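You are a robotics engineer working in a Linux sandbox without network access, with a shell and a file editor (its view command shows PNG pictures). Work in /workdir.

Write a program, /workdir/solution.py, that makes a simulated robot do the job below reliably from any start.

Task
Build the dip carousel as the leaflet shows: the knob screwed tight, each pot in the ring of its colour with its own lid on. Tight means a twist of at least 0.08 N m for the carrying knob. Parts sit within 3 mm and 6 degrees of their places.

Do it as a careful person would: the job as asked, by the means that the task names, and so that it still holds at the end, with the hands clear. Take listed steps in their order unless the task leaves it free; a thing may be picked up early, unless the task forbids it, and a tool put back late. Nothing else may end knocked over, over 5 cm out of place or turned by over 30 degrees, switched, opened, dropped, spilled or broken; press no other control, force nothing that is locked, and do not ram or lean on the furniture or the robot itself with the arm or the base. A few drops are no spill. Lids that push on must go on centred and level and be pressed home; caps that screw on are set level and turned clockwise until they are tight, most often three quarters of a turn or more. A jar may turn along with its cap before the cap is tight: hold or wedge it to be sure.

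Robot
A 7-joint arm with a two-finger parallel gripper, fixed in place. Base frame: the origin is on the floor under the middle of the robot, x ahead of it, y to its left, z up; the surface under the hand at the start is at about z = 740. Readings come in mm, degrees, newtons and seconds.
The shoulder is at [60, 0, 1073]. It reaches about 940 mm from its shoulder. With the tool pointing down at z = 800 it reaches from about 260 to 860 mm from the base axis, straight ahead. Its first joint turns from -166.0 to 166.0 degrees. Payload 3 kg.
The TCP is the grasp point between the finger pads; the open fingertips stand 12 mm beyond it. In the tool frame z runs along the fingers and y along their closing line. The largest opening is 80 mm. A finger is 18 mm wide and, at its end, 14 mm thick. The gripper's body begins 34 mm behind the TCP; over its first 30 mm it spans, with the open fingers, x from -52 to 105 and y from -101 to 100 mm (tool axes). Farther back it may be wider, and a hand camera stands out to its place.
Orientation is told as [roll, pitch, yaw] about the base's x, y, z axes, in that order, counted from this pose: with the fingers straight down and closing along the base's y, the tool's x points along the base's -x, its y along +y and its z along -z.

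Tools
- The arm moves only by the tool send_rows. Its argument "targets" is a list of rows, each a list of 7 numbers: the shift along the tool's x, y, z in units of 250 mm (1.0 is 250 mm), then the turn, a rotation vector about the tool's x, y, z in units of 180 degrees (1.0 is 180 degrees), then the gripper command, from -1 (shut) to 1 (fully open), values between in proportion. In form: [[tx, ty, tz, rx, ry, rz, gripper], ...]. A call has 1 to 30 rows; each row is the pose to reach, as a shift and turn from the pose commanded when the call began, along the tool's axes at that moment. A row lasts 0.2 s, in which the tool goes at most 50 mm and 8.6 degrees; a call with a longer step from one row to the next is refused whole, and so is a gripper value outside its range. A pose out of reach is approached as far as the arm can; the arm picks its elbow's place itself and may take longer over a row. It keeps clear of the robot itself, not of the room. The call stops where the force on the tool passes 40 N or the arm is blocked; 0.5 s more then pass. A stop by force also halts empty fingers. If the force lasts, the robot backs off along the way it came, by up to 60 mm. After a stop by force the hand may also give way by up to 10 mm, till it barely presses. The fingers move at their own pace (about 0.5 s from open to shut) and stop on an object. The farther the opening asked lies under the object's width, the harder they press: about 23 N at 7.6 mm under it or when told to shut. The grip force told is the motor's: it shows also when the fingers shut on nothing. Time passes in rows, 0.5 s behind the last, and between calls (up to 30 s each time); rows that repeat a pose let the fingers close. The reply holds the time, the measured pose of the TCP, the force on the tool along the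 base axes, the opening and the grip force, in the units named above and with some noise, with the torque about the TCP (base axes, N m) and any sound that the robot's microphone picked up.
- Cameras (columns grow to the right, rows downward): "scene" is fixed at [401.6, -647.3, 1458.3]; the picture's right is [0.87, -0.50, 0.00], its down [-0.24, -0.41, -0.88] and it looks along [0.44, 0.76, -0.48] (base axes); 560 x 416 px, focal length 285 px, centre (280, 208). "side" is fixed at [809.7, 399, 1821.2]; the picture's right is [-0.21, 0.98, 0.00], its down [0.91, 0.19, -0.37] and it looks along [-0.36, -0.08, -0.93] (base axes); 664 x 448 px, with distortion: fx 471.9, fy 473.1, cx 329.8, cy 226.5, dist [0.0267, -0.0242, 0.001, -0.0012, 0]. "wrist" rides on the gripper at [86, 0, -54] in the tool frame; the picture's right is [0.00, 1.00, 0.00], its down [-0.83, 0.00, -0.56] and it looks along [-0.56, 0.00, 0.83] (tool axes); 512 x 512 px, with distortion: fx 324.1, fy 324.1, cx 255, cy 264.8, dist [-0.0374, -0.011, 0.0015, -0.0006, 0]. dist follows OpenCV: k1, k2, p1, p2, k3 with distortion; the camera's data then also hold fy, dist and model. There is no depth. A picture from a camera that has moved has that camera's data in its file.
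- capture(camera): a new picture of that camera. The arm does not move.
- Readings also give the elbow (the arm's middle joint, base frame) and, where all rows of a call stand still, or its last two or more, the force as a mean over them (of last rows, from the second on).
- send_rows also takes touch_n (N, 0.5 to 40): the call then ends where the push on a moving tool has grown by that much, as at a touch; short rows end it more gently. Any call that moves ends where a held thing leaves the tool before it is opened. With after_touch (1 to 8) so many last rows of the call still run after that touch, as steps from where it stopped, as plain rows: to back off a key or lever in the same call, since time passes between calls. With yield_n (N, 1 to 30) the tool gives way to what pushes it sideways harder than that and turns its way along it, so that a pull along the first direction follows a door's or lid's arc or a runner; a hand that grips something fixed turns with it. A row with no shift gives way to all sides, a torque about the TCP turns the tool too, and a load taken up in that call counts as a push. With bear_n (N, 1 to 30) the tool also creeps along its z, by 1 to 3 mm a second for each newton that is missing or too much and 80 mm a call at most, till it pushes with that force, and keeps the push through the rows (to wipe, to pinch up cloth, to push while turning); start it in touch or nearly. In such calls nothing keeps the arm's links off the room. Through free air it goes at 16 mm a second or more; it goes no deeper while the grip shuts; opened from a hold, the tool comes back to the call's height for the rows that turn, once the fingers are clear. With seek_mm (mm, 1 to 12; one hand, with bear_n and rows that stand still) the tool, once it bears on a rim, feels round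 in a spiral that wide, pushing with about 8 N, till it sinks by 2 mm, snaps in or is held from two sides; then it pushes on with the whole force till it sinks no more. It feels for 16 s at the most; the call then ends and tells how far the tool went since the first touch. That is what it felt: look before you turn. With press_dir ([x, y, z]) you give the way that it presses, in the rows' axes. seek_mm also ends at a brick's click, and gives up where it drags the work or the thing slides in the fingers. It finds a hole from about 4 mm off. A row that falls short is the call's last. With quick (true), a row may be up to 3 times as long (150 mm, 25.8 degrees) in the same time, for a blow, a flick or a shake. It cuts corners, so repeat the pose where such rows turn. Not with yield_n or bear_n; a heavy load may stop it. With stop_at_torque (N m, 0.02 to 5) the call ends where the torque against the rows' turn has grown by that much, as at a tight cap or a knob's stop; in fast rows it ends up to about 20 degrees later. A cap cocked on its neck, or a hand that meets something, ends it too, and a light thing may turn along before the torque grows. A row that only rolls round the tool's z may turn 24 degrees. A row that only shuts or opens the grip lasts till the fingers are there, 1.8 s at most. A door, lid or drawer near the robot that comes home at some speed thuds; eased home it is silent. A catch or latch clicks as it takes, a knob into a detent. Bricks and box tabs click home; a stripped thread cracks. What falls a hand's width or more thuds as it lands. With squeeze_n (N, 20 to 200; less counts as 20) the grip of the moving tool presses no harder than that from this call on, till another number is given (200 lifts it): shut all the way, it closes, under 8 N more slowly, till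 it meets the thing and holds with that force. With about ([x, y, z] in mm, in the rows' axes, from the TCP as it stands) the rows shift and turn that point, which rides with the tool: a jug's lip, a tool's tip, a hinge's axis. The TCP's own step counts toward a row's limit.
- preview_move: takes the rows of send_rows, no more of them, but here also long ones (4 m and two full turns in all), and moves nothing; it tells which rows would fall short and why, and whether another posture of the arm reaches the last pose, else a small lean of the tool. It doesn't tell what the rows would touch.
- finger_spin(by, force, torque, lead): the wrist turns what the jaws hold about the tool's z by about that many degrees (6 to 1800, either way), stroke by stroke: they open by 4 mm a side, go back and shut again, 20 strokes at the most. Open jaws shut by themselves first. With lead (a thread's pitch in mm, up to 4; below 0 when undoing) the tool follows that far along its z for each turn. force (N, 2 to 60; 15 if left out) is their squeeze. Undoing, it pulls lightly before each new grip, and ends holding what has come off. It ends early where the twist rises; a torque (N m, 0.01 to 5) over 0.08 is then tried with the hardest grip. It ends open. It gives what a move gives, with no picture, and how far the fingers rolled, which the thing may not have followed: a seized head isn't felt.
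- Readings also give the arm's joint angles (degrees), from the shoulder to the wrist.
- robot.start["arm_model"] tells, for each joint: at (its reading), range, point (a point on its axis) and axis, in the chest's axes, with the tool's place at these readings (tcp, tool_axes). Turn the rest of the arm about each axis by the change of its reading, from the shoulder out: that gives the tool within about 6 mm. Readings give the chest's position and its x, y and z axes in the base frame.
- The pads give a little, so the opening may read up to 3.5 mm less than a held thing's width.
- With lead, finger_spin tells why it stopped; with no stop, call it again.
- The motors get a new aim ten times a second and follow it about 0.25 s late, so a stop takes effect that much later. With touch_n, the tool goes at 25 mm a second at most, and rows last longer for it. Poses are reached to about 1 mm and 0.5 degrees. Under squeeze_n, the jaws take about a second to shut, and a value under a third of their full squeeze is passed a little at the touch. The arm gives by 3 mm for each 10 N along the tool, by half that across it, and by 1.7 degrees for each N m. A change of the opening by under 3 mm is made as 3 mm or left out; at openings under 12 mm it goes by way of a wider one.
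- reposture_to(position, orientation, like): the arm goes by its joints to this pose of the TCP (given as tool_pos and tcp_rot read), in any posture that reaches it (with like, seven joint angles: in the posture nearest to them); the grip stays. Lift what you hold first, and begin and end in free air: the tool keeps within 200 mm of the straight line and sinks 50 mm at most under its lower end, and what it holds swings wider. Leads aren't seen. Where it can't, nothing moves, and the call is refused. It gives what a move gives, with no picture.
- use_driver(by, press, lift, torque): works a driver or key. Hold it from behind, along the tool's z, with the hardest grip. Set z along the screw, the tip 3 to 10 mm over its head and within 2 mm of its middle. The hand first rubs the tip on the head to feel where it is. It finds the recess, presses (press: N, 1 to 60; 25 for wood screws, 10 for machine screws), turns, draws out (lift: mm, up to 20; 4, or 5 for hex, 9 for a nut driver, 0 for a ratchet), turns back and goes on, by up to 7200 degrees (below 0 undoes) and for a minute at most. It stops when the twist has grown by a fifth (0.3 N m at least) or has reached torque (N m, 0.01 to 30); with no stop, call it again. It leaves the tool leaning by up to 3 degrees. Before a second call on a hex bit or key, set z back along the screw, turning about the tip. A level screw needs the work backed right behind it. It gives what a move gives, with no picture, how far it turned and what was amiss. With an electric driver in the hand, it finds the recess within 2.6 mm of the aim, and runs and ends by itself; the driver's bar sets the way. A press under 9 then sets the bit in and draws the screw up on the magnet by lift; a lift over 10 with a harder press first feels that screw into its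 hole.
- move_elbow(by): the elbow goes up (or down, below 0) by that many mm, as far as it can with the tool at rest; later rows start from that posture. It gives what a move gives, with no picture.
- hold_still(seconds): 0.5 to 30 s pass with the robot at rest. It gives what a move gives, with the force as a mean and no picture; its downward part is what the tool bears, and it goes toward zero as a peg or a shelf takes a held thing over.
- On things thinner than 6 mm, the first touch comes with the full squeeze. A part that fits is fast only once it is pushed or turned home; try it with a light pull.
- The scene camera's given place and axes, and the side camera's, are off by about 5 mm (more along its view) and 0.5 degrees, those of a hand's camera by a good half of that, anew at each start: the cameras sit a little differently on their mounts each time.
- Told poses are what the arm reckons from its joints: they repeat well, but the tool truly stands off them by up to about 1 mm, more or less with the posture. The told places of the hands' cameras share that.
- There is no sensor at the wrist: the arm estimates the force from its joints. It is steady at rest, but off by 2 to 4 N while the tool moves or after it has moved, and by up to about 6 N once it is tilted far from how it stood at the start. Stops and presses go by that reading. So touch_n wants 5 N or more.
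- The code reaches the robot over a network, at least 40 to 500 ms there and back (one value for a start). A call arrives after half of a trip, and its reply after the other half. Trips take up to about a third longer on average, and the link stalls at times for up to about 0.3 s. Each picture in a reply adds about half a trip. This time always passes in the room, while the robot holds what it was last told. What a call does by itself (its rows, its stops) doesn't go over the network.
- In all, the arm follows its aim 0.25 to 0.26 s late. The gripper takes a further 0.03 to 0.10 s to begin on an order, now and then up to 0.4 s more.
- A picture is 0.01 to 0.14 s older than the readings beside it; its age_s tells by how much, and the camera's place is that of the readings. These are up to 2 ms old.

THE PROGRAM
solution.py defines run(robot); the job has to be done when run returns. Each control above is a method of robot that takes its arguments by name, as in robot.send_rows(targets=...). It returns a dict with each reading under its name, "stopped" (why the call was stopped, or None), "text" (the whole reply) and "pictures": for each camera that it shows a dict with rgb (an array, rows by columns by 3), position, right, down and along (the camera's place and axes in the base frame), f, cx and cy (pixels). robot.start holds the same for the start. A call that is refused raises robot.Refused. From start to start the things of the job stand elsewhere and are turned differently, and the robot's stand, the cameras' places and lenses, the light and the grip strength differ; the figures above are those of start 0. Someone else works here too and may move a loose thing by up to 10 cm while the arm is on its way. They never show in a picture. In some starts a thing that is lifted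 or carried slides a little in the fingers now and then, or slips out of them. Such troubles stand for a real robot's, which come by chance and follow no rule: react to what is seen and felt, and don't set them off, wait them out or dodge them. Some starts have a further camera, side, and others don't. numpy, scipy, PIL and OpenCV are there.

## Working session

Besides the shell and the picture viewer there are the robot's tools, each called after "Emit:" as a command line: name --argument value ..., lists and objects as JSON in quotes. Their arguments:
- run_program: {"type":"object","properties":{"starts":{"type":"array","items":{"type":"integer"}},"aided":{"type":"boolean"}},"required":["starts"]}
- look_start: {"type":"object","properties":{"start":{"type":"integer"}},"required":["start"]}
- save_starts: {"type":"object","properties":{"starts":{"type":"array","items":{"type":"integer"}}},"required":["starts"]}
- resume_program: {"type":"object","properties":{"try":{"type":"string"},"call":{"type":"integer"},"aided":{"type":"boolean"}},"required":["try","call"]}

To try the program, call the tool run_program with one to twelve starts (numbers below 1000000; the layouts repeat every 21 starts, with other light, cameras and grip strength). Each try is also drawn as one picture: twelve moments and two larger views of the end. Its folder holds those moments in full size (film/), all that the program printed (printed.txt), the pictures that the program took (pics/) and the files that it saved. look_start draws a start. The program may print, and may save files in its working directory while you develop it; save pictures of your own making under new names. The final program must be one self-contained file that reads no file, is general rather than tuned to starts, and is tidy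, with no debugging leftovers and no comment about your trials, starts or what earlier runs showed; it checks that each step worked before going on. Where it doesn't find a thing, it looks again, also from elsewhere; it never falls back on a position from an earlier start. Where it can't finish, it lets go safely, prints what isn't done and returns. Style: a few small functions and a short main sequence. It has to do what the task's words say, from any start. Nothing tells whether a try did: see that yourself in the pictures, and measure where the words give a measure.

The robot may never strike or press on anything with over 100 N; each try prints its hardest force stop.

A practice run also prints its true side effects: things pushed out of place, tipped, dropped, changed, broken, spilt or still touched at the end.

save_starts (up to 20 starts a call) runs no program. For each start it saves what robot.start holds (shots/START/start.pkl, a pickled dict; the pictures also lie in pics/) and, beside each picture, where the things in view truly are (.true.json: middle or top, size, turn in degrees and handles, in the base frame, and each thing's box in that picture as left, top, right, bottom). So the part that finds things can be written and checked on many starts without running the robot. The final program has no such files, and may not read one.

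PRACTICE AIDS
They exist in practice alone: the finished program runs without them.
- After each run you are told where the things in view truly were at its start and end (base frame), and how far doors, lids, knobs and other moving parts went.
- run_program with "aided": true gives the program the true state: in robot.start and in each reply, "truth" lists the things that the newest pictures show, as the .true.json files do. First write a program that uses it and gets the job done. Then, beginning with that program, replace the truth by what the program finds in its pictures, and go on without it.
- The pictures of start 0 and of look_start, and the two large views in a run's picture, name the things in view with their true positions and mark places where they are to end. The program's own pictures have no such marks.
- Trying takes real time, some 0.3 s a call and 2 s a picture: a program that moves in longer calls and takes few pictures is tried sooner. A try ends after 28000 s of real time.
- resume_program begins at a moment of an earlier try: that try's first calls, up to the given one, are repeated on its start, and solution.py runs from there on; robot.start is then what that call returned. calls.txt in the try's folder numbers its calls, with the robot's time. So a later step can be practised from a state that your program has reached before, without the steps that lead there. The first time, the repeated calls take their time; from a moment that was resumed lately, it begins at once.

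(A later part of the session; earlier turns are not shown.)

```bash
cd /workdir && ls && ls runs/032_start250 | head -30 && wc -l src/*.py && cat runs/032_start250/log.txt | cut -c1-220 | head -150
```

```text
build.sh
cache
common.py
dev.py
ed.py
exp
final_v1.py
geo.py
geo1.py
log.txt
mkdrop.sh
mont.py
par.pkl
pics
runs
sh2.py
shots
show.py
solution.py
src
src_ctx5_a
src_ctx6_a
src_ctx7_a
start0
summ.py
t1.py
t10.py
t11.py
t12.py
t13.py
t14.py
t15.py
t16.py
t17.py
t18.py
t19.py
t2.py
t20.py
t21.py
t22.py
t23.py
t24.py
t25.py
t26.py
t27.py
t28.py
t29.py
t3.py
t30.py
t31.py
t32.py
t33.py
t34.py
t35.py
t36.py
t37.py
t38.py
t39.py
t4.py
t40.py
t41.py
t42.py
t43.py
t44.py
t45.py
t46.py
t47.py
t48.py
t5.py
t50.py
t51.py
t52.py
t53.py
t54.py
t55.py
t56.py
t57.py
t58.py
t6.py
t7.py
t8.py
t9.py
v
calls.txt
film
film.png
log.txt
pics
printed.txt
shots.pkl
solution.py
   55 src/10_head.py
  164 src/20_arm.py
  203 src/30_parts.py
  383 src/40_vision.py
   65 src/50_room.py
  232 src/55_plan.py
  609 src/60_job.py
 1711 total
#11 p5 t22 calib [549.78 190.53 740.00] [1.75 1.53 -6.64] [0.34 0.05 -0.01] [87.00 -0.55 -54.10] [-26.77 -26.79 87.05] [0.63 0.50 0.62 0.65]
#51 p24 t87 survey turntable:0.73*792 yellow lid:0.70*394 purple lid:0.62*388 dish:0.60*332 yellow pot:0.61*329 bearing:0.70*311 blue lid:0.65*283 blue pot:0.55*273 green lid:0.64*273 red pot:0.58*226 red lid:0.69*225 pu
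#51 p24 t87 costs bearing 9.28 False
#51 p24 t87 pick bearing yaw-az 48.12 tilt 0 r 472.77
#53 p25 t113 confirm bearing 0.67 [0.18 0.90 0.00] [0.02 0.84 0.00]
#56 p25 t119 grip 42.50 [0.08 -0.14 0.10] q [43.40 27.50 6.30 139.30 -12.90 13.80 -38.50] [13.16 -48.07]
#59 p26 t125    load bearing still 0.71 moved 0.71 [-0.58 -0.01 0.08] 0.04 TRUE [0.25 -0.02 -0.50] 0
#61 p26 t131 down bearing [0 0] yaw-az 48.76 tilt 0.20 above end 0.20 [1.00 -0.70 1.10] q [22.20 18.70 -0.90 132.40 0.10 29.00 -48.70] [34.82 -48.52] T[550, 190, 836] y48 t0
#68 p28 t146 inspect bearing 0.66 [0.19 -0.42 -0.42] 0.39 T[550, 190, 773] y48 t0
#68 p28 t146 costs turntable 7.54 False
#68 p28 t146 pick turntable yaw-az 47.65 tilt 0 r 650.23
#71 p29 t157 confirm turntable 0.64 [0.40 0.21 0.00] [-0.06 0.24 0.00]
#74 p29 t163 grip 28.50 [0.56 -0.64 0.50] q [27.60 45.60 15.30 101.30 -18.80 35.50 -35.90] [34.05 -47.66]
#77 p30 t169    load turntable still 0.55 moved 0.55 [0.04 0.03 -0.37] -0.06 TRUE [0.31 -0.23 -0.40] 0
#79 p30 t192 down turntable [0 0] yaw-az 48.80 tilt -0.10 above end 0.30 [2.20 -1.00 -2.50] q [7.20 19.10 13.20 132.30 -8.90 29.60 -42.50] [35.78 -48.91] T[550, 190, 833] y-74 t0
#86 p32 t206 inspect turntable 0.62 [0.33 -0.24 0.85] 0.12 T[550, 190, 793] y-74 t0
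#86 p32 t206 costs spacer 1.55 False
#86 p32 t206 pick spacer yaw-az 41.31 tilt 0 r 569.68
#89 p33 t215 confirm spacer 0.50 [0.23 1.62 0.00] [-0.76 1.36 0.00]
#92 p33 t221 grip 25.70 [-0.04 -0.56 0.30] q [30.40 36.30 26.50 119.90 -31.30 30.50 -20.10] [26.45 -41.24]
#95 p34 t228    load spacer still 0.58 moved 0.62 [0.94 0.01 -0.29] -0.10 TRUE [1.67 -0.51 -0.40] 0
#98 p34 t237 down spacer [0 0] yaw-az 48.79 tilt -0.10 above end -0.10 [1.00 -0.90 6.40] q [-1.50 19.40 21.60 132.10 -14.10 30.30 -38.90] [38.35 -48.89] T[550, 190, 831] y-164 t0
#105 p36 t252 rings -163.99 [0.73 0.72 0.68 0.69 0.74]
#105 p36 t252 inspect spacer 0.57 [-0.45 -0.19 0.10] 0.48 T[550, 190, 831] y-164 t0
#105 p36 t252 costs dish 0.10 False
#105 p36 t252 pick dish yaw-az 48.96 tilt 0 r 764.21
#108 p37 t263 confirm dish 0.07 [-0.95 1.03 0.00] [35.07 -55.32 0.00]
#108 p37 t263 PRINT the dish is not where it was
#108 p37 t263    state [431.20 669.30 814.80] 79.70 [36.10 67.50 42.30 63.50 -43.80 63.60 -31.80] T[394, 725, 747] y125 t0
#112 p38 t274 unwind [-67.10 24.70 77.40 129.20 -19.30 47.90 -83.30] [576.10 100.60 1100.00]
#113 p38 t278 unwound [11.10 -18.10 -0.10 133.70 0.10 64.50 -44.90] [501.40 86.00 1100.30]
#116 p39 t286 rings -163.94 [0.74 0.74 0.70 0.69 0.77]
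#116 p39 t286 inspect dish 0.06 [-0.48 -0.55 0.03] 0.94 T[394, 725, 747] y125 t0
#153 p57 t347 survey dish:0.61*351 yellow lid:0.73*316 yellow pot:0.64*298 purple lid:0.64*246 red lid:0.74*244 green lid:0.65*239 purple pot:0.58*226 blue lid:0.70*225 blue pot:0.54*201 red pot:0.53*130 green pot:0.53*1
#154 p57 t365 STOP send_rows stopped in row 17: the force on the tool passed its limit at 46 N (the readings are from after the stop); the commanded pose is now the measured one [322.20 699.70 1062.00] 79.70
#154 p57 t365 PRINT the arm did not get to its pose (stopped in row 17: the force on the tool passed its limit at 46 N (the readings are from after the stop); the commanded pose is now the measured one)
#154 p57 t365    state [322.20 699.70 1062.00] 79.70 [53.70 45.50 23.20 54.80 -4.30 84.50 76.70] T[394, 725, 747] y125 t0
#155 p57 t367 STOP send_rows stopped in row 3: the force on the tool passed its limit at 40 N (the readings are from after the stop); the commanded pose is now the measured one [323.60 699.10 1085.20] 79.70
#155 p57 t367 PRINT the arm did not get to its pose (stopped in row 3: the force on the tool passed its limit at 40 N (the readings are from after the stop); the commanded pose is now the measured one)
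#155 p57 t367    state [323.60 699.10 1085.20] 79.70 [54.90 47.30 22.80 48.00 -4.30 90.00 77.60] T[394, 725, 747] y125 t0
#161 p59 t383 rings -163.96 [0.74 0.73 0.68 0.69 0.76]
#161 p59 t383 inspect dish 0.05 [-0.74 -0.01 0.40] 1.23 T[394, 725, 747] y125 t0
#198 p77 t442 survey purple lid:0.64*279 yellow lid:0.74*278 yellow pot:0.62*267 blue lid:0.68*261 purple pot:0.56*241 red lid:0.73*235 green lid:0.63*234 blue pot:0.53*207 red pot:0.53*192 dish:0.59*144 green pot:0.53*1
#199 p77 t462 STOP send_rows stopped in row 22: the force on the tool passed its limit at 52 N (the readings are from after the stop); the commanded pose is now the measured one [350.10 705.70 1076.60] 79.70
#199 p77 t462 PRINT the arm did not get to its pose (stopped in row 22: the force on the tool passed its limit at 52 N (the readings are from after the stop); the commanded pose is now the measured one)
#199 p77 t462    state [350.10 705.70 1076.60] 79.70 [50.90 46.90 27.20 52.20 -9.50 82.40 90.40] T[394, 725, 747] y125 t0
#200 p77 t468 PRINT the arm did not get to its pose (out of reach)
#200 p77 t468    state [505.30 273.80 1048.70] 79.70 [23.50 -1.50 11.30 123.50 -12.30 61.20 104.80] T[394, 725, 747] y125 t0
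#205 p79 t480 rings -163.95 [0.66 0.71 0.70 0.61 0.68]
#205 p79 t480 inspect dish 0.07 [-0.12 -0.46 1.44] 0.92 T[394, 725, 747] y125 t0
#242 p97 t539 survey yellow pot:0.64*272 yellow lid:0.72*271 blue lid:0.70*256 purple lid:0.61*250 green lid:0.64*236 red lid:0.72*222 blue pot:0.54*206 red pot:0.57*204 dish:0.59*183 purple pot:0.52*162 green pot:0.57*1
#243 p97 t558 STOP send_rows stopped in row 20: the force on the tool passed its limit at 44 N (the readings are from after the stop); the commanded pose is now the measured one [275.00 701.70 1121.90] 79.70
#243 p97 t558 PRINT the arm did not get to its pose (stopped in row 20: the force on the tool passed its limit at 44 N (the readings are from after the stop); the commanded pose is now the measured one)
#243 p97 t558    state [275.00 701.70 1121.90] 79.70 [57.00 40.50 23.00 54.70 -3.30 87.70 87.80] T[394, 725, 747] y125 t0
#248 p99 t573 rings -163.94 [0.66 0.71 0.72 0.61 0.67]
#248 p99 t573 inspect dish 0.06 [0.10 -0.52 1.56] 1.30 T[394, 725, 747] y125 t0
#285 p117 t633 survey dish:0.59*328 yellow lid:0.73*313 yellow pot:0.64*295 purple lid:0.66*262 green lid:0.64*235 red lid:0.72*226 purple pot:0.58*221 blue pot:0.54*197 blue lid:0.66*197 red pot:0.55*141 green pot:0.54*
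#286 p117 t649 STOP send_rows stopped in row 20: the force on the tool passed its limit at 40 N (the readings are from after the stop); the commanded pose is now the measured one [264.40 701.10 1121.30] 79.70
#286 p117 t649 PRINT the arm did not get to its pose (stopped in row 20: the force on the tool passed its limit at 40 N (the readings are from after the stop); the commanded pose is now the measured one)
#286 p117 t649    state [264.40 701.10 1121.30] 79.70 [62.60 38.60 13.80 56.10 3.10 87.60 83.70] T[394, 725, 747] y125 t0
#291 p119 t664 rings -164.01 [0.65 0.72 0.72 0.61 0.68]
#291 p119 t664 inspect dish 0.07 [0.01 -0.37 1.75] 1.29 T[394, 725, 747] y125 t0
#321 p133 t712 unwind [-3.40 4.50 -54.60 114.20 2.90 88.10 -2.80] [317.50 -393.00 1100.10]
#322 p133 t715 unwound [-58.40 -18.10 1.60 133.80 0.40 64.30 -45.40] [306.40 -376.40 1100.00]
#330 p137 t727 survey yellow lid:0.76*299 yellow pot:0.63*287 purple lid:0.63*275 blue lid:0.69*273 red lid:0.73*232 purple pot:0.55*231 green lid:0.62*220 blue pot:0.53*205 red pot:0.54*199 dish:0.59*151 green pot:0.52*
#331 p137 t739 unwind [0.90 5.90 64.10 114.10 -4.00 88.30 3.80] [271.20 419.20 1100.40]
#332 p137 t742 unwound [64.70 -18.10 -1.40 133.80 -0.30 64.30 -44.70] [262.40 401.70 1099.70]
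#333 p137 t748 STOP send_rows stopped in row 24: the force on the tool passed its limit at 51 N (the readings are from after the stop); the commanded pose is now the measured one [280.60 701.70 1129.30] 79.70
#333 p137 t748 PRINT the arm did not get to its pose (stopped in row 24: the force on the tool passed its limit at 51 N (the readings are from after the stop); the commanded pose is now the measured one)
#333 p137 t748    state [280.60 701.70 1129.30] 79.70 [68.80 38.70 2.20 53.70 7.90 88.10 81.90] T[394, 725, 747] y125 t0
#334 p137 t753 PRINT the arm did not get to its pose (out of reach)
#334 p137 t753    state [469.90 345.30 1046.90] 79.70 [55.00 1.50 -11.90 119.90 -11.20 62.90 112.30] T[394, 725, 747] y125 t0
#339 p139 t765 rings -163.97 [0.68 0.71 0.73 0.64 0.60]
#339 p139 t765 inspect dish 0.07 [-0.86 0.96 0.03] 3.37 T[394, 725, 747] y125 t0
#341 p139 t770 unwind [55.20 -3.20 -46.50 122.90 8.70 61.10 -101.80] [576.10 100.10 1099.60]
#342 p139 t772 unwound [11.30 -18.20 -0.40 133.80 0.00 64.30 -45.10] [501.90 85.40 1100.20]
#378 p157 t828 survey yellow lid:0.78*322 yellow pot:0.64*273 blue lid:0.71*269 purple lid:0.62*259 green lid:0.63*236 red lid:0.72*221 red pot:0.58*209 blue pot:0.54*204 purple pot:0.53*175 dish:0.57*163 green pot:0.56*
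#379 p157 t847 STOP send_rows stopped in row 20: the force on the tool passed its limit at 45 N (the readings are from after the stop); the commanded pose is now the measured one [276.00 702.40 1120.90] 79.70
#379 p157 t847 PRINT the arm did not get to its pose (stopped in row 20: the force on the tool passed its limit at 45 N (the readings are from after the stop); the commanded pose is now the measured one)
#379 p157 t847    state [276.00 702.40 1120.90] 79.70 [55.30 40.30 25.70 56.00 -4.90 86.50 88.70] T[394, 725, 747] y125 t0
#384 p159 t861 rings -164.00 [0.69 0.70 0.72 0.63 0.61]
#384 p159 t861 inspect dish 0.07 [-0.98 0.71 0.02] 3.72 T[394, 725, 747] y125 t0
#421 p177 t921 survey yellow lid:0.76*339 dish:0.60*335 yellow pot:0.62*276 purple lid:0.65*251 red lid:0.74*242 green lid:0.65*239 blue lid:0.69*217 purple pot:0.57*217 blue pot:0.53*189 green pot:0.56*144 red pot:0.54*
#422 p177 t943 STOP send_rows stopped in row 20: the force on the tool passed its limit at 51 N (the readings are from after the stop); the commanded pose is now the measured one [264.80 701.80 1119.90] 79.70
#422 p177 t943 PRINT the arm did not get to its pose (stopped in row 20: the force on the tool passed its limit at 51 N (the readings are from after the stop); the commanded pose is now the measured one)
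#422 p177 t943    state [264.80 701.80 1119.90] 79.70 [60.80 38.00 16.60 57.90 1.00 85.70 85.30] T[394, 725, 747] y125 t0
#427 p179 t958 rings -164.00 [0.69 0.72 0.73 0.64 0.62]
#427 p179 t958 inspect dish 0.07 [-0.93 0.69 -0.01] 3.04 T[394, 725, 747] y125 t0
#457 p193 t1006 unwind [-8.00 4.00 -49.70 114.40 2.20 87.80 -2.20] [317.30 -392.50 1099.70]
#458 p193 t1008 unwound [-58.30 -18.10 1.40 133.90 0.60 64.20 -45.50] [307.00 -376.00 1099.60]
#466 p197 t1021 survey yellow lid:0.73*278 yellow pot:0.62*277 purple lid:0.62*266 blue lid:0.68*259 purple pot:0.56*241 red lid:0.72*223 blue pot:0.53*203 green lid:0.59*197 red pot:0.53*195 dish:0.61*164 green pot:0.52
#467 p197 t1036 unwind [0.80 5.80 64.20 114.20 -4.10 88.10 4.00] [272.10 419.10 1100.50]
#468 p197 t1039 unwound [64.50 -18.00 -1.20 133.70 -0.40 64.60 -44.60] [263.00 401.50 1099.60]
#469 p197 t1045 STOP send_rows stopped in row 24: the force on the tool passed its limit at 58 N (the readings are from after the stop); the commanded pose is now the measured one [283.90 701.80 1133.80] 79.70
#469 p197 t1045 PRINT the arm did not get to its pose (stopped in row 24: the force on the tool passed its limit at 58 N (the readings are from after the stop); the commanded pose is now the measured one)
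#469 p197 t1045    state [283.90 701.80 1133.80] 79.70 [68.60 39.40 2.30 51.90 7.60 89.30 81.10] T[394, 725, 747] y125 t0
#474 p199 t1059 rings -164.03 [0.69 0.70 0.73 0.63 0.61]
#474 p199 t1059 inspect dish 0.07 [-0.79 1.00 0.14] 3.70 T[394, 725, 747] y125 t0
#476 p199 t1064 unwind [56.20 -3.30 -47.50 122.80 8.40 61.00 -101.20] [575.70 100.20 1099.80]
#477 p199 t1067 unwound [11.30 -18.20 -0.20 134.00 -0.20 64.00 -44.90] [501.70 86.30 1100.00]
#513 p217 t1122 survey yellow pot:0.64*273 yellow lid:0.72*271 purple lid:0.61*251 blue lid:0.68*246 green lid:0.63*236 blue pot:0.55*216 red pot:0.58*212 red lid:0.70*210 dish:0.58*173 purple pot:0.52*165 green pot:0.55
#514 p217 t1142 STOP send_rows stopped in row 20: the force on the tool passed its limit at 46 N (the readings are from after the stop); the commanded pose is now the measured one [275.40 701.70 1121.70] 79.70
#514 p217 t1142 PRINT the arm did not get to its pose (stopped in row 20: the force on the tool passed its limit at 46 N (the readings are from after the stop); the commanded pose is now the measured one)
#514 p217 t1142    state [275.40 701.70 1121.70] 79.70 [55.50 40.70 25.70 55.10 -5.30 87.50 88.20] T[394, 725, 747] y125 t0
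#519 p219 t1156 rings -164.01 [0.69 0.70 0.74 0.64 0.60]
#519 p219 t1156 inspect dish 0.06 [-0.80 0.58 -0.54] 3.41 T[394, 725, 747] y125 t0
#556 p237 t1217 survey dish:0.60*339 yellow lid:0.74*324 yellow pot:0.62*276 purple lid:0.66*262 green lid:0.64*227 red lid:0.71*216 blue pot:0.54*203 purple pot:0.56*203 blue lid:0.65*187 red pot:0.54*138 green pot:0.53
#557 p237 t1237 STOP send_rows stopped in row 20: the force on the tool passed its limit at 52 N (the readings are from after the stop); the commanded pose is now the measured one [265.00 701.70 1119.30] 79.70
#557 p237 t1237 PRINT the arm did not get to its pose (stopped in row 20: the force on the tool passed its limit at 52 N (the readings are from after the stop); the commanded pose is now the measured one)
#557 p237 t1237    state [265.00 701.70 1119.30] 79.70 [60.20 38.00 17.70 58.10 0.40 85.50 85.40] T[394, 725, 747] y125 t0
#562 p239 t1251 rings -163.98 [0.68 0.71 0.72 0.64 0.59]
#562 p239 t1251 inspect dish 0.07 [-0.81 0.52 0.19] 3.05 T[394, 725, 747] y125 t0
#592 p253 t1300 unwind [-9.20 4.00 -48.60 114.20 2.50 88.00 -2.20] [317.50 -392.50 1100.20]
#593 p253 t1302 unwound [-58.10 -18.10 1.20 133.90 0.40 64.20 -45.40] [306.50 -376.50 1099.40]
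#601 p257 t1314 survey yellow lid:0.74*283 yellow pot:0.62*272 blue lid:0.67*257 purple lid:0.61*255 purple pot:0.55*228 red lid:0.72*228 green lid:0.61*215 blue pot:0.53*202 red pot:0.52*186 dish:0.58*145 green pot:0.53
#602 p257 t1333 unwind [1.30 5.90 63.70 114.10 -4.20 88.00 3.90] [271.90 420.00 1100.50]
#603 p257 t1336 unwound [64.10 -18.00 -0.80 133.80 -0.40 64.40 -44.70] [262.50 401.80 1099.60]
#604 p257 t1341 STOP send_rows stopped in row 24: the force on the tool passed its limit at 40 N (the readings are from after the stop); the commanded pose is now the measured one [283.10 701.20 1131.10] 79.70
#604 p257 t1341 PRINT the arm did not get to its pose (stopped in row 24: the force on the tool passed its limit at 40 N (the readings are from after the stop); the commanded pose is now the measured one)
#604 p257 t1341    state [283.10 701.20 1131.10] 79.70 [68.40 39.70 2.60 51.70 7.60 89.60 81.20] T[394, 725, 747] y125 t0
#609 p259 t1356 rings -164.03 [0.68 0.70 0.73 0.64 0.61]
#609 p259 t1356 inspect dish 0.07 [-0.96 0.77 0.42] 3.37 T[394, 725, 747] y125 t0
#611 p259 t1361 unwind [55.30 -3.20 -46.60 122.90 8.50 61.00 -101.80] [576.00 100.60 1100.00]
#612 p259 t1363 unwound [11.00 -18.10 0.00 133.70 0.20 64.50 -44.90] [501.60 86.50 1100.10]
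#648 p277 t1418 survey yellow pot:0.65*281 yellow lid:0.72*275 purple lid:0.62*263 blue lid:0.68*240 green lid:0.63*235 red lid:0.71*216 red pot:0.58*207 blue pot:0.53*192 purple pot:0.53*172 dish:0.57*160 green pot:0.55
#649 p277 t1437 STOP send_rows stopped in row 20: the force on the tool passed its limit at 40 N (the readings are from after the stop); the commanded pose is now the measured one [276.30 702.10 1122.80] 79.70
#649 p277 t1437 PRINT the arm did not get to its pose (stopped in row 20: the force on the tool passed its limit at 40 N (the readings are from after the stop); the commanded pose is now the measured one)
#649 p277 t1437    state [276.30 702.10 1122.80] 79.70 [55.00 40.30 26.00 55.90 -4.80 86.50 88.00] T[394, 725, 747] y125 t0
#654 p279 t1452 rings -164.04 [0.69 0.70 0.73 0.64 0.61]
#654 p279 t1452 inspect dish 0.07 [-0.67 0.69 -0.37] 3.55 T[394, 725, 747] y125 t0
#691 p297 t1512 survey dish:0.60*339 yellow lid:0.75*334 yellow pot:0.62*277 red lid:0.73*237 purple lid:0.62*222 purple pot:0.57*218 blue lid:0.69*217 green lid:0.62*209 blue pot:0.53*186 green pot:0.54*131 red pot:0.53
#692 p297 t1532 STOP send_rows stopped in row 20: the force on the tool passed its limit at 63 N (the readings are from after the stop); the commanded pose is now the measured one [265.00 702.50 1121.80] 79.70
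#692 p297 t1532 PRINT the arm did not get to its pose (stopped in row 20: the force on the tool passed its limit at 63 N (the readings are from after the stop); the commanded pose is now the measured one)
#692 p297 t1532    state [265.00 702.50 1121.80] 79.70 [60.40 37.30 17.10 59.00 0.80 84.40 85.00] T[394, 725, 747] y125 t0
#693 p297 t1536 PRINT the arm did not get to its pose (out of reach)
#693 p297 t1536    state [448.50 384.60 1091.40] 79.70 [45.90 2.00 2.10 112.20 -10.70 71.50 116.00] T[394, 725, 747] y125 t0
#698 p299 t1549 rings -164.02 [0.68 0.70 0.73 0.63 0.61]
#698 p299 t1549 inspect dish 0.06 [-1.07 0.33 0.37] 2.26 T[394, 725, 747] y125 t0
#728 p313 t1597 unwind [-6.30 4.20 -51.50 114.20 2.40 88.00 -2.50] [317.80 -392.90 1100.50]
#729 p313 t1600 unwound [-58.30 -18.10 1.40 133.90 0.50 64.10 -45.60] [306.50 -376.60 1099.60]
#737 p317 t1612 survey yellow lid:0.74*278 yellow pot:0.62*269 purple lid:0.62*258 blue lid:0.67*257 red lid:0.74*237 purple pot:0.54*226 red pot:0.53*195 blue pot:0.52*194 green lid:0.59*193 dish:0.60*158 green pot:0.54
#738 p317 t1628 unwind [1.10 6.10 64.00 113.90 -4.30 88.40 4.30] [272.30 419.60 1100.00]
#739 p317 t1631 unwound [64.70 -18.10 -1.50 133.80 -0.30 64.30 -44.70] [263.20 401.50 1099.90]
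#740 p317 t1637 STOP send_rows stopped in row 24: the force on the tool passed its limit at 54 N (the readings are from after the stop); the commanded pose is now the measured one [281.70 701.50 1132.50] 79.70
#740 p317 t1637 PRINT the arm did not get to its pose (stopped in row 24: the force on the tool passed its limit at 54 N (the readings are from after the stop); the commanded pose is now the measured one)
#740 p317 t1637    state [281.70 701.50 1132.50] 79.70 [68.70 39.30 2.20 52.30 7.90 89.10 81.20] T[394, 725, 747] y125 t0
#745 p319 t1652 rings -164.01 [0.68 0.71 0.72 0.63 0.60]
#745 p319 t1652 inspect dish 0.07 [-0.60 0.61 0.39] 3.37 T[394, 725, 747] y125 t0
#747 p319 t1657 unwind [61.50 -3.90 -52.70 123.10 8.00 60.70 -101.10] [575.70 100.40 1100.00]
#748 p319 t1660 unwound [11.20 -18.20 -0.20 133.80 0.00 64.20 -45.00] [501.90 86.30 1100.10]
```

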